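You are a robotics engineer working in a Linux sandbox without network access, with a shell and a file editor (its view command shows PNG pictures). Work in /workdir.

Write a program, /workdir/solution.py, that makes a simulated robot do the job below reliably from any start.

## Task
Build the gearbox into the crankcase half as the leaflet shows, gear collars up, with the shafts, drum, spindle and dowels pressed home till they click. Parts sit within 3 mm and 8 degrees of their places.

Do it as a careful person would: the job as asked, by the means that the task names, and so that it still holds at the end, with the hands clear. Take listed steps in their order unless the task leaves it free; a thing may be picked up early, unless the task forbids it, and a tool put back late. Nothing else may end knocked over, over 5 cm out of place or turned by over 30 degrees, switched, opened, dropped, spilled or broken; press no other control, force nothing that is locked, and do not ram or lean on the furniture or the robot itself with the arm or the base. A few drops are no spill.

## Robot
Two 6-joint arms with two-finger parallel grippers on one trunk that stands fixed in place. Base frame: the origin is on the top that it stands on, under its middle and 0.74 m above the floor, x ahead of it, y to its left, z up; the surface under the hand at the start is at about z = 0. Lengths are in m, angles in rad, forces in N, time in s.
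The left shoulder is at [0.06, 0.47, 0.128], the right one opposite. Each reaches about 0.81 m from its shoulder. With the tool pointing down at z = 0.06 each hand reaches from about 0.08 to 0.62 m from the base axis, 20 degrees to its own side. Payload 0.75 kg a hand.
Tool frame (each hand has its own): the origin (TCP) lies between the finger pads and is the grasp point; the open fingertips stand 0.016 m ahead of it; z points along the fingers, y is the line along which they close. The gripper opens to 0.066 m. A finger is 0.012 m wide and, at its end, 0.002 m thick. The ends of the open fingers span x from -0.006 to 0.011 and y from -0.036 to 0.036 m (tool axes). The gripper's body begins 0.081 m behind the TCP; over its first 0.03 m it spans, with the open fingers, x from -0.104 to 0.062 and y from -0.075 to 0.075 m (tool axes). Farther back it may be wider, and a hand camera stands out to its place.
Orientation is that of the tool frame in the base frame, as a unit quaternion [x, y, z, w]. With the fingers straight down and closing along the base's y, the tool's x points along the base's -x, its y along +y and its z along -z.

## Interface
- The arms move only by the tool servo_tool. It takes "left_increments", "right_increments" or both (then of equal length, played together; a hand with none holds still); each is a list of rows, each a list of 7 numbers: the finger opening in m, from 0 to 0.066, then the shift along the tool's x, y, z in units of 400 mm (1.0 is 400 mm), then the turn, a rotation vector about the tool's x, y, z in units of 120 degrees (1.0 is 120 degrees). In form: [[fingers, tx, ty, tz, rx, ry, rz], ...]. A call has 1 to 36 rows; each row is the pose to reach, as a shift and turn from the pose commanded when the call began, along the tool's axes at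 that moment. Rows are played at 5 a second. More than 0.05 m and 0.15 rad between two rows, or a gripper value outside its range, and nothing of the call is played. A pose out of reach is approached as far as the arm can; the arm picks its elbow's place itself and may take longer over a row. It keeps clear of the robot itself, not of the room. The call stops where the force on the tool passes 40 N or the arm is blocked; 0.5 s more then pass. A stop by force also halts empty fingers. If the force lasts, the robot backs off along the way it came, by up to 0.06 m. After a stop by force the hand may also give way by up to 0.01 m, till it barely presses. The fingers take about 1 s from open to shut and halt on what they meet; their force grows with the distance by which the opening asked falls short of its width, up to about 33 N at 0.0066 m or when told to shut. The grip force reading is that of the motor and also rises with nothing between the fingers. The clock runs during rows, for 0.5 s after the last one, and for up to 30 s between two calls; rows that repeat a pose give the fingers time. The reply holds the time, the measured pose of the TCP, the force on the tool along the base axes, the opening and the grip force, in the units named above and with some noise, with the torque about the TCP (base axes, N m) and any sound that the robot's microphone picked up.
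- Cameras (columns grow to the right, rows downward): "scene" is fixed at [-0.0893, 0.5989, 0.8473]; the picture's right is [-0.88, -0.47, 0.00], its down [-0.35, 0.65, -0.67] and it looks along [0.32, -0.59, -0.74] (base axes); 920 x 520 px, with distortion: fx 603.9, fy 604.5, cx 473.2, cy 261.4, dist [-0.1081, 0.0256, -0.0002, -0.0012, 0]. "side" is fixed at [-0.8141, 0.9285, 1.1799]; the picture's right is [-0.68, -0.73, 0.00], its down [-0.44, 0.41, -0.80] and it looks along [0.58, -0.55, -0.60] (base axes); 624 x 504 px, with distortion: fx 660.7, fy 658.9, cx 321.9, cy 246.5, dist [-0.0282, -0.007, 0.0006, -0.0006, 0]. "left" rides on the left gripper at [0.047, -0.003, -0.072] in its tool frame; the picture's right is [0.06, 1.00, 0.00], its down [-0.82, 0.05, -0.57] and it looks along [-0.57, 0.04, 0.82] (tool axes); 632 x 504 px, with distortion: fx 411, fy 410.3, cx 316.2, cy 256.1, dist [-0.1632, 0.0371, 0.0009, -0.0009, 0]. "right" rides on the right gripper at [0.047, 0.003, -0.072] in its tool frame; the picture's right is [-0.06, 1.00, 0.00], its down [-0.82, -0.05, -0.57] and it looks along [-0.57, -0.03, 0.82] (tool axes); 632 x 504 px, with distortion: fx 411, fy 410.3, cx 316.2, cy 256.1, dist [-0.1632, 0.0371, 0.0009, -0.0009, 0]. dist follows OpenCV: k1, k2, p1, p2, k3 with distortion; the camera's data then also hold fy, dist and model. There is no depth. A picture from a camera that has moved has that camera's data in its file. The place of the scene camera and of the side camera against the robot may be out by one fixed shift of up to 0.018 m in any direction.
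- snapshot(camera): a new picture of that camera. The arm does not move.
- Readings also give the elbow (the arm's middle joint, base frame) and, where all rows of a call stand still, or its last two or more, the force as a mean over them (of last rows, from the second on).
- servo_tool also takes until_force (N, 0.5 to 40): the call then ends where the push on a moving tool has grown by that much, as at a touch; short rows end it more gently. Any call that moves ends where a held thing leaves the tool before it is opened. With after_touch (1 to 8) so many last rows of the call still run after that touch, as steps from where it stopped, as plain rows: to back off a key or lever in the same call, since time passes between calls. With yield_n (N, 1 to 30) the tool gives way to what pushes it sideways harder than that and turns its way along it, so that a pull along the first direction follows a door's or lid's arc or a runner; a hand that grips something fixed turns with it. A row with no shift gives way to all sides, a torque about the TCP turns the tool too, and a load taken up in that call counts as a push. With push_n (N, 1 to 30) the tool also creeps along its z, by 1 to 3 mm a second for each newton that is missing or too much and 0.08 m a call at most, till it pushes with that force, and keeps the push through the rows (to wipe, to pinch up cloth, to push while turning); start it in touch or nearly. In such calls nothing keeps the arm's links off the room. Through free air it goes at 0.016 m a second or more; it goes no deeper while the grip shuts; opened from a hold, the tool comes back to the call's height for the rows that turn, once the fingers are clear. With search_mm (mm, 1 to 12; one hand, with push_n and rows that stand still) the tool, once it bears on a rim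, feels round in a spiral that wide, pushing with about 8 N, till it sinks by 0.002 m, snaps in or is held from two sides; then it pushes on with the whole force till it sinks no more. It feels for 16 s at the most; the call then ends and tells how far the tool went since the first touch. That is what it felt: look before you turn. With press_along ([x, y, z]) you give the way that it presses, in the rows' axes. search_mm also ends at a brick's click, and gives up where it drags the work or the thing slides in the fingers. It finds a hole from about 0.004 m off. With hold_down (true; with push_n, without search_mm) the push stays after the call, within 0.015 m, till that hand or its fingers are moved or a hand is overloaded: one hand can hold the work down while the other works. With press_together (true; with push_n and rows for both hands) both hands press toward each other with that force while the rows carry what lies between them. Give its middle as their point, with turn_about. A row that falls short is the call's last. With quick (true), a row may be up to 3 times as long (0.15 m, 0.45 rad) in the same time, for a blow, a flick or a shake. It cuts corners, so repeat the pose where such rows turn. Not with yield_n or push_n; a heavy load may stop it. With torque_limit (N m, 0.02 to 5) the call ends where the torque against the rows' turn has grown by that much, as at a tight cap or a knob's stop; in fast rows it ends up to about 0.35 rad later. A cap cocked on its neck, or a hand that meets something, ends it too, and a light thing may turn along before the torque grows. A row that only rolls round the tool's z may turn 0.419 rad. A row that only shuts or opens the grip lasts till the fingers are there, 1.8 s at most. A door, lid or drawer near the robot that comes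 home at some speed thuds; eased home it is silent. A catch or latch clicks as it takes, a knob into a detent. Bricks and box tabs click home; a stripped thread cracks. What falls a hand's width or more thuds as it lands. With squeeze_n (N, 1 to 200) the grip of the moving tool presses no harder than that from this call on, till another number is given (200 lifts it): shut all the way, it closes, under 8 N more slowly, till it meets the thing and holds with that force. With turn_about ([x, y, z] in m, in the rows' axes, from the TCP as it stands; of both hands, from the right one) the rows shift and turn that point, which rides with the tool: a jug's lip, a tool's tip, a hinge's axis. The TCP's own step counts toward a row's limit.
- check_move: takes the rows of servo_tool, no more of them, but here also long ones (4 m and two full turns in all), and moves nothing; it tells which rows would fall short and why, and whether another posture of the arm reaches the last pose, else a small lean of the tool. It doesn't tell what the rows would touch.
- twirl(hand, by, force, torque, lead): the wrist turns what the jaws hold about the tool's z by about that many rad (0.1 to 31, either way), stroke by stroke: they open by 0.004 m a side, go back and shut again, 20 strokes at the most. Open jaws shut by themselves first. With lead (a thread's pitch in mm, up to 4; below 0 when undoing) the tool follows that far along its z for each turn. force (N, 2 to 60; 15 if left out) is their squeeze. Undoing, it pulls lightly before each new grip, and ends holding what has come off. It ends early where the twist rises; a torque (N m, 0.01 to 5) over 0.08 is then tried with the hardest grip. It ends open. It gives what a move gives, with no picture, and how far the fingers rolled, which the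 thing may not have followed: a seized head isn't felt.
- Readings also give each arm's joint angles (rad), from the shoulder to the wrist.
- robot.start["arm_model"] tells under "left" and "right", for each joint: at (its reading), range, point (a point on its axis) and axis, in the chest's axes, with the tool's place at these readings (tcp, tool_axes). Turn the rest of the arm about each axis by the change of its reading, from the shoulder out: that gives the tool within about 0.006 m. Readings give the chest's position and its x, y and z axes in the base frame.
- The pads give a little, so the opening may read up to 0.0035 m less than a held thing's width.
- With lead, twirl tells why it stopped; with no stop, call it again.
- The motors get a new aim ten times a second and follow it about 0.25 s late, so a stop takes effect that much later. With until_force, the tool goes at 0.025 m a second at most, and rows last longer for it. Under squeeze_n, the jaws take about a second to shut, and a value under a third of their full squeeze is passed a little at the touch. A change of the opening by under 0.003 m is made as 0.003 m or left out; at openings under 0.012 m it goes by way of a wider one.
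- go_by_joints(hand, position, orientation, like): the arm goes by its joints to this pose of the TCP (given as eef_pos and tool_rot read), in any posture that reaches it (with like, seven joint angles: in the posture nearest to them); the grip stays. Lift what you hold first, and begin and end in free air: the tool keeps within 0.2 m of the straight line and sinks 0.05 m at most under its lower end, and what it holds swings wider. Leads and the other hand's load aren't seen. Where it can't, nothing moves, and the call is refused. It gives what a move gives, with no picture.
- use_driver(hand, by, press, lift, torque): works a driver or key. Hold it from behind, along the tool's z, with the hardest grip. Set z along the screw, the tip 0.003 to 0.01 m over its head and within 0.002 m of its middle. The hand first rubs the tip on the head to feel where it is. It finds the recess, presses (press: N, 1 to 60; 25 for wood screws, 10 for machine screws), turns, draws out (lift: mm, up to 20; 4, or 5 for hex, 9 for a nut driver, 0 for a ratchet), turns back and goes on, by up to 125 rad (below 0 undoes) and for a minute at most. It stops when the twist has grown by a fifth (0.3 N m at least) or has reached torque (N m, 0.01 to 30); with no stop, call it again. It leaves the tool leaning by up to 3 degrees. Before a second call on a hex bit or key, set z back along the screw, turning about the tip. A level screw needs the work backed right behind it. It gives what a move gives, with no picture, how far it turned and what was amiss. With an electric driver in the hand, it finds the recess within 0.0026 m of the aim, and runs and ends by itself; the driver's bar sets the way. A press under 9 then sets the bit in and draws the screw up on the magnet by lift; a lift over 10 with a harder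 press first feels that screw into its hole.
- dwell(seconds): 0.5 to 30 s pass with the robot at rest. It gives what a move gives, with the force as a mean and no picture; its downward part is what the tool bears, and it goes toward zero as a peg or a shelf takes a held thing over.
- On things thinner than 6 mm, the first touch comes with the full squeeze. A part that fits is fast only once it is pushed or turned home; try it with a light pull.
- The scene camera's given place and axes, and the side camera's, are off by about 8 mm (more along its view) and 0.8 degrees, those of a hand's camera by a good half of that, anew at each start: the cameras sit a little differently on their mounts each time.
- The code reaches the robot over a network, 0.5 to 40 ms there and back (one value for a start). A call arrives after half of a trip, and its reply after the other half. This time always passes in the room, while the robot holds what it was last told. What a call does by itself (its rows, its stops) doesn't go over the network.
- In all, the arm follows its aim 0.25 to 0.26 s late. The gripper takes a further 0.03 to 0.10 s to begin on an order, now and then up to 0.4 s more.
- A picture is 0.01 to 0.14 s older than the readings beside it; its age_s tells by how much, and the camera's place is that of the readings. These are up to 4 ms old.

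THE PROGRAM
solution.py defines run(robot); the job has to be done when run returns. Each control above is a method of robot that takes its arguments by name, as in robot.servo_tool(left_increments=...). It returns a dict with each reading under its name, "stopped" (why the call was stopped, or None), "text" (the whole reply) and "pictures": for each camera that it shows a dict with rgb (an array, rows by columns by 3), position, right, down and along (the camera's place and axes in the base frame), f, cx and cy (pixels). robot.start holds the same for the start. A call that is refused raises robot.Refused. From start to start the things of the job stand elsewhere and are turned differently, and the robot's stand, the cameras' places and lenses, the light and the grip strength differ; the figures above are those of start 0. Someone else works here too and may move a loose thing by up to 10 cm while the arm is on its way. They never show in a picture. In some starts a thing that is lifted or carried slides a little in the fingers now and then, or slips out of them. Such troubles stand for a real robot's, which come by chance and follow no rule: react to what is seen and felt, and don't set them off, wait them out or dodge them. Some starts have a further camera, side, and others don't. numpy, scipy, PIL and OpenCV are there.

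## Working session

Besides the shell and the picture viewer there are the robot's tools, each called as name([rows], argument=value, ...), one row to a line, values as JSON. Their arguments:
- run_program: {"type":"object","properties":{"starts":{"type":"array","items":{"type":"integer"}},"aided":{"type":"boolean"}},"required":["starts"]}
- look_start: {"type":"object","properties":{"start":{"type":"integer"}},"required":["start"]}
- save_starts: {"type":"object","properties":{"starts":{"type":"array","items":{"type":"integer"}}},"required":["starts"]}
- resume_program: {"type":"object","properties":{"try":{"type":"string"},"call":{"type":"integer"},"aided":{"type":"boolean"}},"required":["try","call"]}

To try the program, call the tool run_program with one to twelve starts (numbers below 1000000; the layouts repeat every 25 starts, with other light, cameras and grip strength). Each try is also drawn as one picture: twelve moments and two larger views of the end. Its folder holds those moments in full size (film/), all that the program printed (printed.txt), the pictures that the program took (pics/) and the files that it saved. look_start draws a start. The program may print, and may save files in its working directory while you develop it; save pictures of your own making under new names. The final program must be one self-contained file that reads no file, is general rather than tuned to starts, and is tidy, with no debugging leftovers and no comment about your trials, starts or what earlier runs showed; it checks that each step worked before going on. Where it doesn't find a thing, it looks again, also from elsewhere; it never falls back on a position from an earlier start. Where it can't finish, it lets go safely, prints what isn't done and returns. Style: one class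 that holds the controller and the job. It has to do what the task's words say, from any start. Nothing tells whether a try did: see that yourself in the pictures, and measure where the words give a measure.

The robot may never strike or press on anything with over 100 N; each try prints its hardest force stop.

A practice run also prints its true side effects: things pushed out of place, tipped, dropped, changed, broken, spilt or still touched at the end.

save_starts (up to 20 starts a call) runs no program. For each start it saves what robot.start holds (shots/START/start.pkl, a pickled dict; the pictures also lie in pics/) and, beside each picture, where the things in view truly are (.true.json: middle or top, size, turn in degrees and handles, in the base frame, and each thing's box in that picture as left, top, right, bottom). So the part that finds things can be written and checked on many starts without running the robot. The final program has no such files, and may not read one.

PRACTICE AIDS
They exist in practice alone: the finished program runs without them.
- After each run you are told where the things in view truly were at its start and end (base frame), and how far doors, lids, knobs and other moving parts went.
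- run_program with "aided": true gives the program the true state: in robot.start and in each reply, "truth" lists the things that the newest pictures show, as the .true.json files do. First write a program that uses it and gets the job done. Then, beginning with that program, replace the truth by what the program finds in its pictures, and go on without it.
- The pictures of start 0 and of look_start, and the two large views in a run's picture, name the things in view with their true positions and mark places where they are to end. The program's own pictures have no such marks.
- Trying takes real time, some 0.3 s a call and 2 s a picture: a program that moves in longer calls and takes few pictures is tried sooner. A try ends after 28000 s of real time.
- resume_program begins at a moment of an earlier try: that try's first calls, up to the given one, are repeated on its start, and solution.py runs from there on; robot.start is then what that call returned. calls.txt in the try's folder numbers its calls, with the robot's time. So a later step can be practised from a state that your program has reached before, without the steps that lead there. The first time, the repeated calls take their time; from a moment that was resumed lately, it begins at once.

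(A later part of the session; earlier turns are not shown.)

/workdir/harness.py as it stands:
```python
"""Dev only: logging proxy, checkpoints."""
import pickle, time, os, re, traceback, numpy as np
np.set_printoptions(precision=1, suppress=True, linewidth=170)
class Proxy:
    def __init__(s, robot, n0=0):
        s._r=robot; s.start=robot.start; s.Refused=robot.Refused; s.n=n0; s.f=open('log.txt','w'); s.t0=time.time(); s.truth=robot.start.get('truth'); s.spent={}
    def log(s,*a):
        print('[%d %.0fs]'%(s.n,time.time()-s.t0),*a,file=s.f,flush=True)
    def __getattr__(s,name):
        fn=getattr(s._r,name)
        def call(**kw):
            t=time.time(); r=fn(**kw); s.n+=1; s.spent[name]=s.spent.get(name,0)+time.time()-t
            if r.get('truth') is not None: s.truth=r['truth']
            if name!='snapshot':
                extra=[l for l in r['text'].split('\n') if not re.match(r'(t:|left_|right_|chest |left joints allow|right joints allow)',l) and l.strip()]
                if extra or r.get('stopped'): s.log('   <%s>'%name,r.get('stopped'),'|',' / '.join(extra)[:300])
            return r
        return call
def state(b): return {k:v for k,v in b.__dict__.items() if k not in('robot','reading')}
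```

```bash
cd /workdir && cp gearbox.py tmp/gearbox_v15.py && wc -l gearbox.py && cat tmp/devwrap.py && cat exp.py
```

```text
1911 gearbox.py
import sys; sys.path.insert(0,'/workdir')
from exp import *
def run(robot): main(robot)
from gearbox import *
from harness import *
import gearbox,sys
def hl(T):
    h=np.arctan2(-T[0,1],T[1,1]); return round(h/DEG),round(np.arctan2(T[0,2]*np.cos(h)+T[1,2]*np.sin(h),-T[2,2])/DEG)
FIT=[]; _fit=gearbox.fit_part
def _f(*a,**k):
    r=_fit(*a,**k); FIT.append((a[2],*r)); del FIT[:-3]; return r
gearbox.fit_part=_f
DROPS={}
class Exp(GearboxBuilder):
    def log(s,*a): s.robot.log(*a)
    def keep(s,view,tag,part,before,after,extra=''):
        v=Record(**{k:x for k,x in vars(view).items() if k not in('channels','edges','hidden','tints')}); v.tag=tag; v.n=s.robot.n; v.name=part.name; v.expect=before; v.fitted=after
        v.rgb=cv2.imencode('.jpg',v.rgb,[1,97])[1]
        c=carry(after,part.model.middle); d=twist_of(inverse(view.tool)@after@inverse(before)@view.tool); msg=''
        ts=[t for t in s.robot.truth or [] if t['name']==part.name]
        if ts:
            t=min(ts,key=lambda t:np.linalg.norm(1000*np.array(t['centre'])-c)); msg='truth-fit %s tilt %s yaw %.0f'%(1000*np.array(t['centre'])-c,t['tilt'],t['yaw'])
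        s.log('  ',tag,'moved',after[:3,3]-before[:3,3],'rot',d[3:]/DEG,'tilt %.1f'%(np.arccos(after[2,2].clip(-1,1))/DEG),'found %.2f'%FIT[-1][2],msg,extra)
        os.makedirs('v',exist_ok=True); pickle.dump(v,open('v/%03d.pkl'%v.n,'wb'))
    def refit_resting(s,v,p,*a):
        b=p.pose; r=super().refit_resting(v,p,*a); s.keep(v,'rest',p,b,p.pose,'MISSING'*int(r==np.inf)); return r
    def refit_held(s,v,p):
        g=p.grip; r=super().refit_held(v,p); s.keep(v,'held',p,v.tool@inverse(g),v.tool@inverse(p.grip),'w %.1f'%v.width); return r
    def find_on_post(s,v,p):
        r=super().find_on_post(v,p); s.keep(v,'seat',p,*FIT[-1][:2],'drop %.1f -> '%p.drop+('NOT SEEN' if r is None else 'up %.1f'%(r[2,3]-p.pose[2,3]))); return r
    def touch_down(s,h,pt,place):
        s.aim=place; r=super().touch_down(h,pt,place); s.log('   TAP',s.robot.n-s.n_in,'to',carry(s.tool(h),pt)-place,'q2 %.2f'%s.joints(h)[2]); return r
    def lean_on(s,h,pt,f):
        r=super().lean_on(h,pt,f)
        if f: s.log('     lean',f,r-getattr(s,'aim',0),'F',np.round(s.reading.get(h+'_mean force',s.reading[h+'_wrist_force'])))
        return r
    def lower(s,h,pt,bottom,f):
        n=s.robot.n; r=super().lower(h,pt,bottom,f); s.log('   lower',s.robot.n-n,'to %.1f'%bottom,'got %.1f'%r); return r
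    def send(s,h,poses,way,hold=1,touching=False):
        a=s.joints(h); l=s.lead[h].copy(); c=s.command(h)
        try: return super().send(h,poses,way,hold,touching)
        finally:
            with open('sends.pkl','ab') as f: pickle.dump((s.robot.n,h,a,l,c,poses[-1],way,s.joints(h),touching,bool(s.reading['stopped'] or s.fell_short()),s.held is not None,sys._getframe(1).f_code.co_name),f)
    def recover(s):
        s.log('SLIPPED',s.held.name,'width',s.width(s.held.hand),'at',s.tool(s.held.hand)[:3,3]); super().recover()
    def forget(s,p,**k):
        s.log('FORGET',p.name); super().forget(p,**k)
    def build_in(s,part):
        k=[p is part for p in s.parts].index(True); checkpoint(s,k); s.k=k; r=super().build_in(part); s.log('STAGE',k,part.name,'done' if r else 'FAILED'); return r
    def pick(s,part,plan):
        r=super().pick(part,plan)
        if r and DROPS.get(s.k) and DROPS[s.k][-1]!='T':
            h=DROPS[s.k].pop(); h,tilt=h if isinstance(h,tuple) else (h,0); hand=part.hand
            s.glide(hand,within_reach(hand,shift(z=h-25)@s.tool(hand)),16)
            if tilt:
                T=s.tool(hand); c=T[:3,3]; opts=[shift(*c)@turn(turn(Z*a)[:3,0]*tilt*DEG)@shift(*-c)@T for a in np.arange(0,6.28,.4)]
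                s.glide(hand,min(opts,key=lambda P:s.stance_cost(hand,P,(30,),0,part)+abs(s.joints_for(hand,P)-s.joints(hand)).sum()),16)
            s.drop_now(part,(h,tilt))
        return r
    def drop_now(s,part,why):
        s.log('FORCED DROP',why); s.set_fingers(part.hand,min(66,part.width+14)); s.set_fingers(part.hand,0); raise InterruptedError()
    def hover(s,part,pose):
        if DROPS.get(s.k): DROPS[s.k].pop(); s.drop_now(part,'over target')
        return super().hover(part,pose)
    def drift(s,v,p):
        r=super().drift(v,p); s.log('   drift',r,'%.2f'%FIT[-1][2]); return r
    def plan_stage(s,part):
        t=time.time(); p=super().plan_stage(part)
        s.log('plan',part.name,carry(part.pose,part.model.middle),'axis',part.pose[:3,2],'cost %.1f'%p.cost,*([p.hand,hl(p.stance),"risk %.0f"%p.risk,'to',p.goal.pose[:3,3]] if p.cost<np.inf else []),'%.0fs'%(time.time()-t)); return p
    def look_at(s,place,*a):
        v=super().look_at(place,*a); x,y=np.round(place[:2])
        if a:
            s.log('look_down',x,y,*a,v and v.hand,'missing',[p.name for p in s.parts if p.pose is None])
            if v:
                os.makedirs('v',exist_ok=True); w=Record(**{k:x for k,x in vars(v).items() if k!='channels'},tag='search',n=s.robot.n); w.rgb=cv2.imencode('.jpg',v.rgb,[1,97])[1]; pickle.dump(w,open('v/%03d.pkl'%w.n,'wb'))
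        return v
    def map_bench(s,views):
        pickle.dump(([Record(**{k:x for k,x in vars(v).items() if k!='channels'}) for v in views],s.case,s.offsets,s.mount),open('survey.pkl','wb')); super().map_bench(views)
    def close_in(s,h,pt,place,*a,**k):
        n=s.robot.n; r=super().close_in(h,pt,place,*a,**k); e=carry(s.tool(h),pt)-place; s.n_in=s.robot.n
        if not a[1:] or a[1]!=2.0: s.log('   close_in',s.robot.n-n,'->',e)
        return r
    def set_fingers(s,h,o):
        T=s.tool(h); super().set_fingers(h,o); s.log('   fingers %.0f -> %.1f'%(o,s.width(h)),'tool moved',s.tool(h)[:3,3]-T[:3,3])
def checkpoint(b,k):
    pickle.dump((k,b.robot.n,state(b)),open('ck%02d.pkl'%k,'wb')); b.log('== checkpoint',k)
def boot(robot,cls,ck=None):
    if ck:
        k,n,st=pickle.load(open('/workdir/runs/'+ck,'rb')); b=cls(Proxy(robot,n)); b.__dict__.update(st)
        for p in b.parts: p.model=MODELS[p.name]; p.solids=p.model.solids; p.stage=p.__dict__.get('stage')
        return b,k
    return cls(Proxy(robot)),None

def main(robot,ck=None,stages=None,cls=Exp):
    b,k=boot(robot,cls,ck)
    try:
        if k is None and stages is None: return b.run()
        if k is None:
            b.survey(b.calibrate()); b.log('case',b.case[:3,3])
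            b.search(lambda: any(p.pose is None for p in b.parts),b.case[:3,3]*[1,1,0])
        for k in stages or range(k,len(STAGES)):
            if not b.build_in(b.parts[k]):
                print('FAILED',k,STAGES[k].name)
                if not DROPS: break
    except Exception:
        b.log(traceback.format_exc()); print(traceback.format_exc()[-600:])
class GiveUp(Exception): pass
class Limited(Exp):
    def look_at(s,*a):
        s.looks=getattr(s,'looks',-99)+1
        if s.looks>14: raise GiveUp()
        v=super().look_at(*a)
        if getattr(s,'k',None) is not None:
            s.log('   TRUTH',[(np.round(1000*np.array(t['centre'])),t.get('tilt')) for t in s.robot.truth or [] if t['name']==s.parts[s.k].name])
        return v
    def build_in(s,part):
        s.looks=0
        try: return super().build_in(part)
        except GiveUp:
            s.log('STAGE',s.k,part.name,'FAILED'); part.built=True; part.pose=s.case@part.stage.seat; s.unchecked=s.unchecked&False; s.share_out(); return False
```

```bash
cd /workdir && sed -n 1,520p gearbox.py
```

```text
"""Builds the gearbox into the crankcase half, in the leaflet's order.

Lengths are in millimetres, angles in radians, and poses are 4 x 4 matrices in the base frame.
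"""
from contextlib import suppress
from itertools import product
from types import SimpleNamespace as Record

import cv2
import numpy as np
from scipy.ndimage import map_coordinates
from scipy.optimize import least_squares, linear_sum_assignment
from scipy.spatial import KDTree

DEG = np.pi / 180
X, Y, Z = np.eye(3)


# ---------------------------------------------------------------- poses

def shift(x=0.0, y=0.0, z=0.0):
    pose = np.eye(4)
    pose[:3, 3] = x, y, z
    return pose


def turn(rotation_vector):
    pose = np.eye(4)
    pose[:3, :3] = cv2.Rodrigues(np.asarray(rotation_vector, float))[0]
    return pose


def motion(twist):
    """The pose for a shift and a rotation vector."""
    pose = turn(twist[3:])
    pose[:3, 3] = twist[:3]
    return pose


def twist_of(pose):
    rotation = pose[:3, :3]
    axis = np.array([rotation[2, 1] - rotation[1, 2], rotation[0, 2] - rotation[2, 0],
                     rotation[1, 0] - rotation[0, 1]]) / 2
    sine, cosine = np.linalg.norm(axis), (np.trace(rotation) - 1) / 2
    if cosine < -0.99:
        return np.r_[pose[:3, 3], cv2.Rodrigues(rotation)[0].ravel()]
    return np.r_[pose[:3, 3], axis * (np.arctan2(sine, cosine) / max(sine, 1e-12))]


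def inverse(pose):
    result = np.eye(4)
    result[:3, :3] = pose[:3, :3].T
    result[:3, 3] = -pose[:3, 3] @ pose[:3, :3]
    return result


def carry(pose, points):
    return np.asarray(points, float) @ pose[:3, :3].T + pose[:3, 3]


def unit(vectors):
    return vectors / np.maximum(np.linalg.norm(vectors, axis=-1, keepdims=True), 1e-12)


def pointing_down(heading=0.0, lean=0.0):
    """The tool's attitude; with a lean above zero the fingertips lead along the heading."""
    return turn(Z * heading) @ turn(Y * (np.pi - lean))


# ---------------------------------------------------------------- the arms

SIDE = {"left": -1, "right": 1}
OTHER = {"left": "right", "right": "left"}
SHOULDER = {"left": np.array([60.0, 470.0, 127.9]), "right": np.array([60.0, -470.0, 127.9])}
UPPER_ARM, FOREARM, WRIST_TO_TCP = np.array([59.5, 0.0, 300.0]), 300.0, 199.7
JOINT_RANGE = np.array([[-3.05, -1.81, 0.30, -3.05, 0.20, -3.05], [1.34, 1.22, 3.10, 3.05, 2.19, 3.05]])
KEEP_OUT = np.array([[60.0, 470.0, 10.0, 140.0], [60.0, -470.0, 10.0, 140.0], [0.0, 0.0, 30.0, 90.0]])
JOINT_PLAY = np.array([3.8, 1.2, 1.2, 1.5, 1.4, 4.0]) * 1e-3
JOINT_PLAY_BY_LOAD = np.array([0.0, 1.25, 1.3, 0.0, 0.0, 0.0]) * 1e-3
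JOINT_SAG = np.array([0.0, 2.4, 2.6, 6.0, 2.0, 0.0]) * 1e-3
JOINT_STIFFNESS = np.array([70.0, 200.0, 220.0, 45.0, 75.0, 24.0])
CAMERA_MOUNT = {"left": motion(np.r_[47.0, -3.4, -71.3, np.array([-28.04, -26.46, 83.54]) * DEG]),
                "right": motion(np.r_[46.9, 2.5, -71.7, np.array([-26.82, -28.52, 90.14]) * DEG])}


def arm_chain(hand, joints):
    """The tool's pose, and a point on each joint's axis with that axis."""
    axes = np.array([Z * SIDE[hand], Y, Y, Z * SIDE[hand], Y, Z * SIDE[hand]])
    links = (SHOULDER[hand], np.zeros(3), UPPER_ARM, Z * FOREARM, np.zeros(3), np.zeros(3))
    pose, points, directions = np.eye(4), [], []
    for link, axis, angle in zip(links, axes, joints):
        pose = pose @ motion(np.r_[link, axis * angle])
        points.append(pose[:3, 3])
        directions.append(pose[:3, :3] @ axis)
    return pose @ shift(z=WRIST_TO_TCP), np.array(points), np.array(directions)


def arm_joints(hand, pose):
    """The elbow-up joint angles for a tool pose; a pose out of reach gives a stretched elbow."""
    wrist = pose[:3, 3] - WRIST_TO_TCP * pose[:3, 2] - SHOULDER[hand]
    upper, crook = np.linalg.norm(UPPER_ARM), np.arctan2(UPPER_ARM[0], UPPER_ARM[2])
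    bearing = np.arctan2(wrist[1], wrist[0])
    bend = np.arccos(np.clip((wrist @ wrist - upper ** 2 - FOREARM ** 2) / (2 * upper * FOREARM), -1, 1))
    pitch = (np.arctan2(np.hypot(wrist[0], wrist[1]), wrist[2])
             - np.arctan2(FOREARM * np.sin(bend), upper + FOREARM * np.cos(bend)))
    rest = (turn(Z * bearing) @ turn(Y * (pitch + bend))).T @ pose
    side = SIDE[hand]
    return np.array([bearing * side, pitch - crook, bend + crook, np.arctan2(rest[1, 2], rest[0, 2]) * side,
                     np.arccos(np.clip(rest[2, 2], -1, 1)), np.arctan2(rest[2, 1], -rest[2, 0]) * side])


def within_reach(hand, pose):
    """The pose, drawn toward the shoulder at its own height if it lies too far out."""
    wrist = pose[:3, 3] - WRIST_TO_TCP * pose[:3, 2] - SHOULDER[hand]
    spread = np.hypot(wrist[0], wrist[1])
    excess = max(0.0, 1 - np.sqrt(max(598 ** 2 - wrist[2] ** 2, 1.0)) / spread)
    return shift(*(-excess * wrist[:2])) @ pose


def joint_margin(joints):
    """How far the joints are from their limits, and the upper arm from leaning out over the stand's side."""
    return min((joints - JOINT_RANGE[0]).min(), (JOINT_RANGE[1] - joints).min(),
               0.19 + np.sin(joints[1]) * np.sin(joints[0]))


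def sag_and_play(hand, joints):
    """How far the arm's weight turns each joint, and how far a motor must lead its joint to overcome friction."""
    tool, points, axes = arm_chain(hand, joints)
    torque = np.zeros(6)
    for mass, centre, carried_by in ((0.8, 0.3 * points[1] + 0.7 * points[2], 2),
                                     (0.9, 0.5 * (points[2] + points[3]), 3),
                                     (0.9, carry(tool, [-10, 0, -125]), 6)):
        lever = centre - points[:carried_by]
        torque[:carried_by] += 9.81e-3 * mass * (lever[:, 0] * axes[:carried_by, 1] - lever[:, 1] * axes[:carried_by, 0])
    return JOINT_SAG * torque, JOINT_PLAY + JOINT_PLAY_BY_LOAD * abs(torque)


# ---------------------------------------------------------------- shapes

def disc(radius, bottom, top, x=0.0, y=0.0):
    """A solid is an upright prism: centre, yaw, half length, half width, corner radius, bottom, top."""
    return x, y, 0.0, 0.0, 0.0, radius, bottom, top


def block(start, end, width, bottom, top):
    (x, y), (dx, dy) = np.add(start, end) / 2, np.subtract(end, start)
    return x, y, np.arctan2(dy, dx), np.hypot(dx, dy) / 2, width / 2, 0.0, bottom, top


def wall(corners, width, bottom, top):
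    return [block(start, end, width, bottom, top) for start, end in zip(corners, corners[1:])]


def distances(solids, points):
    """The signed distance from each point to the nearest of the solids."""
    x, y, yaw, length, width, radius, bottom, top = np.asarray(solids, np.float32).T
    points = np.asarray(points, np.float32)
    dx, dy = points[..., :1] - x, points[..., 1:2] - y
    along = abs(dx * np.cos(yaw) + dy * np.sin(yaw)) - length
    across = abs(dy * np.cos(yaw) - dx * np.sin(yaw)) - width
    flat = np.hypot(np.maximum(along, 0), np.maximum(across, 0)) + np.minimum(np.maximum(along, across), 0) - radius
    tall = np.maximum(points[..., 2:] - top, bottom - points[..., 2:])
    return (np.hypot(np.maximum(flat, 0), np.maximum(tall, 0)) + np.minimum(np.maximum(flat, tall), 0)).min(-1)


def outline(solid, spacing):
    """Points round a solid's footprint, and their outward normals."""
    x, y, yaw, length, width, radius = solid[:6]
    if radius:
        angles = np.linspace(0, 2 * np.pi, int(2 * np.pi * radius / spacing) + 4, endpoint=False)
        normals = np.c_[np.cos(angles), np.sin(angles), 0 * angles]
        return [x, y, 0] + radius * normals, normals
    corners = np.array([[1, 1, 0], [-1, 1, 0], [-1, -1, 0], [1, -1, 0]]) * [length, width, 0]
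    sides = [np.linspace(a, b, int(np.linalg.norm(b - a) / spacing) + 1, endpoint=False)
             for a, b in zip(corners, np.roll(corners, -1, 0))]
    normals = np.concatenate([np.tile(normal, (len(side), 1)) for side, normal in zip(sides, (Y, -X, -Y, X))])
    return carry(shift(x, y) @ turn(Z * yaw), np.concatenate(sides)), carry(turn(Z * yaw), normals)


def skin(solids, spacing):
    """Points on the sides of the solids."""
    return np.concatenate([outline(solid, spacing)[0] + Z * height for solid in solids
                           for height in np.linspace(solid[6], solid[7], int((solid[7] - solid[6]) / spacing) + 2)])


def finger_slice(z):
    """The finger's extent along the tool's x and, from its pad outward, along y."""
    sections = np.array([[-72, -30, 24, 8, 30], [-50, -33, 29, 7, 27], [-20, -20, 18, 3.5, 18],
                         [0, -11, 13, 1, 10], [16, -4.5, 9.5, 0, 2.5]])
    return [np.interp(z, sections[:, 0], column) for column in sections[:, 1:].T]


def finger_skin():
    slices = []
    for z in (16, 13, 10, 6, 2, -2, -7, -12, -18, -25, -32, -40, -48, -56, -64, -72):
        back, front, inner, outer = finger_slice(z)
        middle = (inner + outer) / 2
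        slices.append(outline(block((back, middle), (front, middle), outer - inner, z, z), 4.5 - z / 16)[0] + Z * z)
    return np.concatenate(slices)


FINGER = finger_skin()
FINGER_FACE = np.array([[x, 0, z] for z in np.arange(-24, 16.1, 1.0) for x in np.linspace(*finger_slice(z)[:2], 12)])
HAND_BODY = np.concatenate([
    skin([block((-38, 0), (30, 0), 158, -108, -71), block((20, 0), (64, 0), 26, -125, -68),
          block((-122, 0), (-45, 0), 58, -150, -87), block((-18, 0), (10, 0), 130, -72, -71),
          block((-100, 0), (-65, 0), 20, -88, -87)], 13),
    skin([block((-52, 0), (32, 0), 76, -235, -110)], 24)])


def hand_skin(*openings):
    finger = np.concatenate([FINGER + Y * opening / 2 for opening in openings])
    return np.concatenate([finger, finger * [1, -1, 1], HAND_BODY])


def pinch_pose(x, y, low, high, attitude):
    """The tool pose whose pads reach down to `low` and, up to `high`, are centred on the place."""
    face = carry(attitude, FINGER_FACE)
    lowest = face[:, 2].min()
    centre = face[face[:, 2] <= lowest + high - low].mean(0)
    return shift(x - centre[0], y - centre[1], low - lowest) @ attitude


# ---------------------------------------------------------------- the parts

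UNSEEN, BENCH, RED, STEEL, BROWN, YELLOW = range(6)


def model(kind, colour, solids, profiles=(), body=None, bore=0.0, tipped=None):
    """A part as it stands when built in, with its origin on its axis at its foot.

    `solids` are what it bumps with. In a picture it shows its `profiles` and the upright edges of its `body`,
    which can be seen through within the radius `bore`. When tipped over, it may look like another model.
    """
    points = skin(solids, 6)
    corners = [np.concatenate([outline(solid, 3)[0] + Z * height for height in solid[6:]]) for solid in solids]
    return Record(kind=kind, colour=colour, solids=np.array(solids), skin=points, corners=corners, profiles=profiles,
                  body=np.array(body or solids), bore=bore, tipped=tipped, middle=((points.min(0) + points.max(0)) / 2).round(),
                  height=max(solid[7] for solid in solids), radius=max(solid[5] for solid in solids))


def rings(*circles, centre=(0, 0)):
    """Profiles for radii and heights. A profile is a closed line of corners, anticlockwise, with its bottom and top."""
    angles = np.linspace(0, 2 * np.pi, 41)
    return [(centre + radius * np.c_[np.cos(angles), np.sin(angles)], height, height) for radius, height in circles]


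def rectangle(length, width, bottom, top):
    return np.array([(1, 1), (-1, 1), (-1, -1), (1, -1), (1, 1)]) * [length / 2, width / 2], bottom, top


def tipped_gear(radius, *collar):
    """A gear as it shows from its side or from below."""
    solids = [disc(radius + 1.8, 0, 10), *collar]
    return model("gear", STEEL, solids, rings((7.6, 0), (7.6, solids[-1][7]), *((solid[5], z) for solid in solids for z in solid[6:])))


def gear(diameter, height):
    radius, collar = diameter / 2, disc(12, 10, height)
    grooves = [(radius - inset, 10) for inset in (3.0, 4.2) if radius > 17]
    profiles = rings((7.6, height), (12, height), (12, 10), (radius + 1.8, 10), *grooves)
    return model("gear", STEEL, [disc(radius, 0, 10), collar], profiles, [collar], tipped=tipped_gear(radius, collar))


def shaft(colour, solids, circles):
    return model("shaft", colour, [disc(6, 0, 11.5), *solids], rings((5.9, 0), *circles))


PRONG = [(47, 14.7), (39, 14.7), (30.5, 11), (25.5, 3)]
FORK_SIDE = np.array([(28.7, 3), (31.5, 9), (38, 12.7), (47.8, 12.8), (47.8, 16.8), (40.5, 17.2), (36, 16.3),
                      (29, 12.2), (24.5, 6), (6, 6)])
FORK_PROFILE = np.r_[FORK_SIDE[::-1] * [1, -1], FORK_SIDE], 0, 4
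PINION_TEETH = [(radius, (18 * tooth + flank) * DEG) for tooth in range(21)
                for radius, flank in ((13.3, -5.8), (16.4, -2.5), (16.4, 2.5), (13.3, 5.8))][:81]
PINION_PROFILE = np.array([(radius * np.cos(angle), radius * np.sin(angle)) for radius, angle in PINION_TEETH]), 10, 10
SHAFT_TIP = [disc(6.7, 78, 85), disc(5.6, 86.5, 89)]
MODELS = {
    "mainshaft": shaft(STEEL, [disc(10.1, 11.5, 27.5), disc(7.3, 27.5, 78), *SHAFT_TIP],
                       [(10.1, 21.5), (10.1, 27.5), (6.7, 78), (5, 89)]),
    "countershaft": shaft(STEEL, [disc(7.3, 11.5, 78), *SHAFT_TIP], [(7.2, 11.5), (6.7, 78), (5, 89)]),
    "kick spindle": shaft(BROWN, [disc(12.2, 11.5, 15), disc(7.5, 15, 102.5), disc(5.5, 102.5, 104.5)],
                          [(12.2, 11.5), (12, 15), (7.5, 15), (7.5, 102.5), (5.5, 104.5)]),
    "largest countershaft gear": gear(58, 16),
    "large countershaft gear": gear(52, 16),
    "small countershaft gear": gear(46, 16),
    "smallest countershaft gear": gear(37, 13),
    "small mainshaft gear": gear(26, 16),
    "medium mainshaft gear": gear(32, 16),
    "large mainshaft gear": gear(42, 13),
    "kick pinion": model("gear", BROWN, [disc(14.5, 0, 10)], [*rings((7.6, 10)), PINION_PROFILE], [disc(12.6, 0, 10)],
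                         tipped=tipped_gear(14.5)),
    "shift fork": model("fork", YELLOW, [disc(8, 0, 16), block((5, 0), (27, 0), 11.5, 0, 4), *wall(PRONG, 4.3, 0, 4),
                                           *wall(np.multiply(PRONG, [1, -1]), 4.3, 0, 4)],
                        [*rings((5.3, 16), (8, 16), (8, 0), (5.3, 0)), FORK_PROFILE], [disc(8, 0, 16)]),
    "thrust washer": model("washer", STEEL, [disc(13, 0, 2)], rings((7.7, 2), (13, 2), (13, 0))),
    "shift drum": model("drum", STEEL, [disc(6, 0, 12), disc(15, 12, 68), disc(6, 68, 80)],
                        rings((5, 0), (6, 1), (6, 12), (15, 12.5), (15, 67.5), (6, 68), (6, 79), (5, 80)),
                        [disc(6, 1, 12), disc(15, 12.5, 67.5), disc(6, 68, 79)]),
    "oil strainer": model("strainer", STEEL, [block((-18, 0), (18, 0), 5, 0, 34)], [rectangle(36, 5, 0, 34)]),
    "case dowel": model("dowel", STEEL, [disc(5, 0, 24)], rings((3.4, 0), (4, 0), (5, 1), (5, 23), (4, 24), (3.4, 24)),
                        [disc(5, 1, 23)], 3.5)}

MAIN, COUNTER, RAIL, SPINDLE, DRUM = (0, 0), (0, -40), (35.7, -20), (-23.7, -77.8), (63, -20)
DOWELS = (-50, 72), (52, -94)


def stage(name, place, seat, entry, drops=(0,), yaw=0.0):
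    """A part's place in the case, the heights of its foot when seated and when entering, and where it may be let go."""
    return Record(name=name, seat=shift(*place, seat) @ turn(Z * yaw * DEG), entry=entry, drops=drops)


STAGES = (
    stage("countershaft", COUNTER, 28.5, 40, (0, 3)), stage("mainshaft", MAIN, 28.5, 40, (0, 3)),
    stage("largest countershaft gear", COUNTER, 40, 117.5, (0, 8, 16)),
    stage("small mainshaft gear", MAIN, 56, 117.5, (0, 8)), stage("large countershaft gear", COUNTER, 56, 117.5, (0, 8)),
    stage("shift fork", RAIL, 66, 106.5, yaw=-150.7),
    stage("medium mainshaft gear", MAIN, 72, 117.5, (0, 8)), stage("small countershaft gear", COUNTER, 72, 117.5, (0, 8)),
    stage("shift fork", RAIL, 82, 106.5, yaw=150.7),
    stage("large mainshaft gear", MAIN, 88, 117.5, (0, 6)), stage("smallest countershaft gear", COUNTER, 88, 117.5, (0, 6)),
    stage("thrust washer", MAIN, 101, 117.5, (1, 4)), stage("thrust washer", COUNTER, 101, 117.5, (1, 4)),
    stage("kick spindle", SPINDLE, 28.5, 40, (0, 3)), stage("shift drum", DRUM, 28.5, 40, (0, 3)),
    stage("kick pinion", SPINDLE, 45, 133, (0, 8, 16, 26)), stage("oil strainer", (-43, 22), 27, 44, (0, 5), 90),
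    stage("case dowel", DOWELS[0], 45, 55, (0, 2, 4)), stage("case dowel", DOWELS[1], 45, 55, (0, 2, 4)))
PRESSED = ("shaft", "drum", "dowel")
# For each kind of part: the depth at which it is surely in, and the forces that feel it in.
ENTRY = {"shaft": (5, (4, 7, 10)), "drum": (5, (4, 7, 10)), "dowel": (5.8, (4, 6, 8)), "fork": (7, (4, 7, 9)),
         "strainer": (5, (3, 5, 7)), "gear": (8, (2, 4, 5)), "washer": (7, (1, 2, 3))}

RIM = [(-59, -75), (-60, 0), (-56, 50), (-47, 85), (-30, 106), (0, 114), (30, 108), (48, 90), (55, 60), (63, 30),
       (82, 5), (87, -20), (81, -55), (62, -86), (35, -100), (-10, -111), (-40, -104), (-54, -92), (-59, -75)]
CASE = [block((-80, -2.5), (110, -2.5), 265, 0, 8), block((-55, -5), (50, -5), 190, 0, 22), *wall(RIM, 9, 0, 54),
        disc(19.5, 0, 40, *MAIN), disc(19.5, 0, 40, *COUNTER), disc(33.5, 0, 39, 6, 72), disc(12, 0, 40, *SPINDLE),
        disc(12, 0, 40, *DRUM), *(disc(10, 0, 55, *place) for place in DOWELS), disc(7, 0, 66, *RAIL), disc(5, 0, 106.5, *RAIL),
        block((-43.2, 0), (-43.2, 8), 13, 0, 44), block((-43.2, 36), (-43.2, 44), 13, 0, 44),
        *(disc(7, 0, 54, *lug) for lug in ((-62, 33), (-62, -77), (-12, -113), (75, -58), (87, 2), (55, 72), (42, 101), (-14, 114))),
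        *(disc(8, 0, 15, x, y) for x in (-68, 98) for y in (-123, 118))]
ROBOT = [disc(54, 0, 65), disc(42, 0, 130), disc(28, 0, 260, -20),
         *(disc(radius, 0, top, *SHOULDER[hand][:2]) for hand in SIDE for radius, top in ((108, 16), (72, 90), (64, 200)))]
RACKS = (
    Record(length=213, width=46, ribs=[],
           slots=(("mainshaft", shift(-80.5, 0, 6)), ("countershaft", shift(-30.5, 0, 6)), ("kick spindle", shift(79.5, 0, 6)))),
    Record(length=136, width=90, ribs=[block((-29, 11), (-29, 43), 7, 0, 24), block((27, 11), (27, 43), 7, 0, 24),
                                       block((14, -21), (60, -21), 18, 0, 24)],
           slots=(("thrust washer", shift(-29, 27, 24)), ("thrust washer", shift(27, 27, 24)), ("oil strainer", shift(37, -21, 16)))))
RACK_TOP = 16.0


# ---------------------------------------------------------------- pictures

def project(view, points):
    local = carry(inverse(view.camera), points)
    depth = np.maximum(local[..., 2], 1.0)
    x, y = np.clip(local[..., 0] / depth, -1.4, 1.4), np.clip(local[..., 1] / depth, -1.4, 1.4)
    k1, k2, p1, p2 = view.distortion[:4]
    r2 = x * x + y * y
    gain = 1 + k1 * r2 + k2 * r2 * r2
    bent = np.stack([x * gain + 2 * p1 * x * y + p2 * (r2 + 2 * x * x),
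                     y * gain + p1 * (r2 + 2 * y * y) + 2 * p2 * x * y], -1)
    return bent * view.focal + view.centre


def sight_lines(view, pixels):
    matrix = np.array([[view.focal[0], 0, view.centre[0]], [0, view.focal[1], view.centre[1]], [0, 0, 1]])
    flat = cv2.undistortPointsIter(np.asarray(pixels, float).reshape(-1, 1, 2), matrix, view.distortion,
                                   None, None, (cv2.TERM_CRITERIA_COUNT, 12, 0)).reshape(-1, 2)
    return np.c_[flat, np.ones(len(flat))] @ view.camera[:3, :3].T


def onto_level(view, pixels, height):
    lines, eye = sight_lines(view, pixels), view.camera[:3, 3]
    return eye + lines * ((height - eye[2]) / np.minimum(lines[:, 2], -1e-3))[:, None]


def sample(image, pixels):
    return map_coordinates(image, [pixels[..., 1], pixels[..., 0]], order=1, mode="nearest")


def colour_channels(rgb):
    red, green, blue = cv2.split(cv2.GaussianBlur(rgb.astype(np.float32), (0, 0), 0.7))
    return {"light": np.log((red + green + blue) / 3 + 8), "red": 2 * (red - green) / (red + green + 16),
            "blue": 2 * (blue - red) / (blue + red + 16)}


def finger_mask(view):
    mask = np.zeros(view.rgb.shape[:2], np.uint8)
    camera = Record(**{**vars(view), "camera": inverse(view.tool) @ view.camera})
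    for side in (1, -1):
        finger = (FINGER[FINGER[:, 2] > -58] + Y * (view.width / 2 - 0.3)) * [1, side, 1]
        cv2.fillConvexPoly(mask, cv2.convexHull(project(camera, finger).astype(np.int32)), 1)
    return cv2.dilate(mask, np.ones((5, 5), np.uint8)) > 0


def edge_field(view):
    """Edge strength and direction at each pixel, as a complex number of twice the normal's angle."""
    if not hasattr(view, "edges"):
        field = 0
        for name, gain in (("light", 1.0), ("red", 1.3), ("blue", 1.6)):
            smooth = cv2.GaussianBlur(view.channels[name], (0, 0), 0.5 if name == "light" else 0.9)
            field = field + (gain / 8 * (cv2.Sobel(smooth, -1, 1, 0) + 1j * cv2.Sobel(smooth, -1, 0, 1))) ** 2
        view.hidden = finger_mask(view)
        view.edges = np.where(view.hidden, 0, field).astype(np.complex64)
    return view.edges


def visible_edges(view, shape, pose, spacing):
    """Points on the part's edges that the camera can see, in the part's frame, with their picture normals."""
    eye, points, tangents = carry(inverse(pose), view.camera[:3, 3]), [], []
    shape = shape.tipped if pose[2, 2] < 0.7 and shape.tipped else shape
    for solid in shape.body:
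        x, y, _, _, _, radius, bottom, top = solid
        if radius:
            tangent = np.arccos(min(1.0, radius / np.hypot(eye[0] - x, eye[1] - y)))
            angles = np.arctan2(eye[1] - y, eye[0] - x) + np.array([-tangent, tangent])
            posts = np.c_[x + radius * np.cos(angles), y + radius * np.sin(angles), [0, 0]]
        else:
            posts = outline(solid, np.inf)[0]
        heights = np.arange(bottom + spacing, top - spacing / 2, spacing)[:, None] if top - bottom > 2.5 else np.zeros((0, 1))
        points += [post + heights * Z for post in posts]
        tangents += [np.tile(Z, (len(posts) * len(heights), 1))]
    for corners, bottom, top in shape.profiles:
        lengths = np.r_[0, np.cumsum(np.linalg.norm(np.diff(corners, axis=0), axis=1))]
        marks = np.linspace(0.2, lengths[-1] - 0.2, int(lengths[-1] / spacing) + 8)
        rim, before, after = (np.c_[np.interp(at, lengths, corners[:, 0]), np.interp(at, lengths, corners[:, 1]), 0 * at]
                              for at in (marks, marks - 0.2, marks + 0.2))
        directions = unit(after - before)
        facing = (((eye - rim) * np.cross(directions, Z)).sum(1) > 0) & (bottom < top)
        near, far = (top, bottom) if eye[2] > bottom else (bottom, top)
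        points += [rim + Z * near, rim[facing] + Z * far]
        tangents += [directions, directions[facing]]
    points, tangents = np.concatenate(points), np.concatenate(tangents)
    rays = points[:, None] + unit(eye - points)[:, None] * np.geomspace(1.2, 90, 16)[:, None]
    clear = ((distances(shape.body, rays) > -0.12) | (np.hypot(rays[..., 0], rays[..., 1]) < shape.bore)).all(1)
    points, tangents = points[clear], tangents[clear]
    pixels = project(view, carry(pose, points))
    along = unit(project(view, carry(pose, points + 0.1 * tangents)) - pixels)
    edge_field(view)
    shown = (pixels > 4).all(1) & (pixels < np.array(view.rgb.shape[1::-1]) - 5).all(1)
    shown[shown] = ~view.hidden[tuple(pixels[shown].round().astype(int).T[::-1])]
    return points[shown], np.c_[along[:, 1], -along[:, 0]][shown]


def edge_match(view, pixels, normals):
    """How well the picture has an edge with these normals at these pixels, from -1 to 1, and its strength."""
    field = sample(edge_field(view), pixels)
    strength = (field * (normals[..., 0] - 1j * normals[..., 1]) ** 2).real
    return strength / (abs(field) + 0.025 ** 2), np.sqrt(np.maximum(strength, 0))


def fit_part(views, shape, pose, freedom):
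    """Fits a part's edges to pictures, from a pose that may be off by a few of `freedom`'s twists.

    The twists are in the part's frame. Gives the pose and the share of its edges that were found;
    edge points that crowd together in a picture count as one.
    """
    spacing = max(0.7, min(np.linalg.norm(view.camera[:3, 3] - pose[:3, 3]) for view in views) / 130)

    def linearised(weights):
        moved = pose @ motion(weights @ freedom)
        for view in views:
            points, normals = visible_edges(view, shape, moved, spacing)
            pixels = project(view, carry(moved, points))
            slopes = np.stack([project(view, carry(pose @ motion(weights @ freedom + 0.05 * twist), points)) - pixels
                               for twist in freedom], -1) / 0.05
            yield view, pixels, normals, slopes, 1 / KDTree(pixels).query_ball_point(pixels, 1.7, return_length=True)

    def refine(weights, reaches):
        for reach in reaches:
            rows, misses, trust, count = [], [], [], 0
            for view, pixels, normals, slopes, shares in linearised(weights):
                steps = np.arange(-reach - 0.5, reach + 0.6, 0.5)
                match, strength = edge_match(view, pixels[:, None] + steps[:, None] * normals[:, None], normals[:, None])
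                middle = strength[:, 1:-1]
                peaks = (middle >= strength[:, :-2]) & (middle > strength[:, 2:]) & (match[:, 1:-1] > 0.3)
                merit = peaks * np.sqrt(middle) * match[:, 1:-1] / (1 + (steps[1:-1] / reach) ** 2)
                best, each = merit.argmax(1) + 1, np.arange(len(pixels))
                before, peak, after = (strength[each, best + k] for k in (-1, 0, 1))
                misses.append(steps[best] + 0.25 * (before - after) / np.minimum(before - 2 * peak + after, -1e-9))
                trust.append(np.where(merit.max(1) > 0, match[each, best] * shares, 0))
                count += shares.sum()
                rows.append(np.einsum("nak,na->nk", slopes, normals))
            rows, misses, trust = map(np.concatenate, (rows, misses, trust))
            misses, step = np.where(trust > 0, misses, 0), np.zeros(len(freedom))
            for _ in range(4):
                weight = 0.3 * trust / (1 + ((misses - rows @ step) / (0.4 + reach / 5)) ** 2)
                step = np.linalg.solve(rows.T * weight @ rows + np.eye(len(freedom)), rows.T * weight @ misses - weights)
            weights = weights + step
        found = (trust * np.exp(-(misses - rows @ step) ** 2 / 2)).sum() / max(count, expected, 40)
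        return found - 0.002 * weights @ weights, weights, found

    trials = np.random.default_rng(0).normal(size=(2500, len(freedom)))
    scores, expected = -0.004 * (trials ** 2).sum(1), 0
    for view, pixels, normals, slopes, shares in linearised(np.zeros(len(freedom))):
        some, expected = slice(None, None, len(pixels) // 120 + 1), expected + shares.sum()
        field = edge_field(view) / (abs(edge_field(view)) + 0.025 ** 2)
        field = cv2.GaussianBlur(field.real, (0, 0), 1.5) + 1j * cv2.GaussianBlur(field.imag, (0, 0), 1.5)
        spots = (pixels[some] + np.einsum("nak,tk->tna", slopes[some], trials)).round().astype(int)
        values = field[spots[..., 1].clip(0, field.shape[0] - 1), spots[..., 0].clip(0, field.shape[1] - 1)]
        scores += (values @ (normals[some, 0] - 1j * normals[some, 1]) ** 2).real / max(values.shape[1], 30) / len(views)
    starts = [np.zeros(len(freedom))]
    for _ in range(3):
        starts.append(trials[scores.argmax()])
        scores -= 0.1 * (np.linalg.norm((trials - starts[-1]) @ (freedom * [1, 1, 1, 15, 15, 15]), axis=1) < spacing * 2)
    _, weights, _ = max((refine(start, (4, 3, 2)) for start in starts), key=lambda result: result[0])
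    _, weights, found = refine(weights, (2, 2))
    return pose @ motion(weights @ freedom), found


def freedoms(pose, frame, shifts, turns):
    """Twists of a part at `pose`, along and about the axes of another frame, of the sizes given."""
    local = inverse(pose) @ frame
    axes, origin = local[:3, :3].T, local[:3, 3]
    twists = [np.r_[axis * size, 0, 0, 0] for axis, size in zip(axes, shifts)]
    twists += [np.r_[np.cross(origin, axis), axis] * size * DEG for axis, size in zip(axes, turns)]
    return np.array([twist for twist in twists if twist.any()])


# ---------------------------------------------------------------- finding things

CELL = 2.0
GRID = np.stack(np.meshgrid(np.arange(-80, 820, CELL), np.arange(-620, 620, CELL), [0.0], indexing="ij"), -1)[:, :, 0]
```

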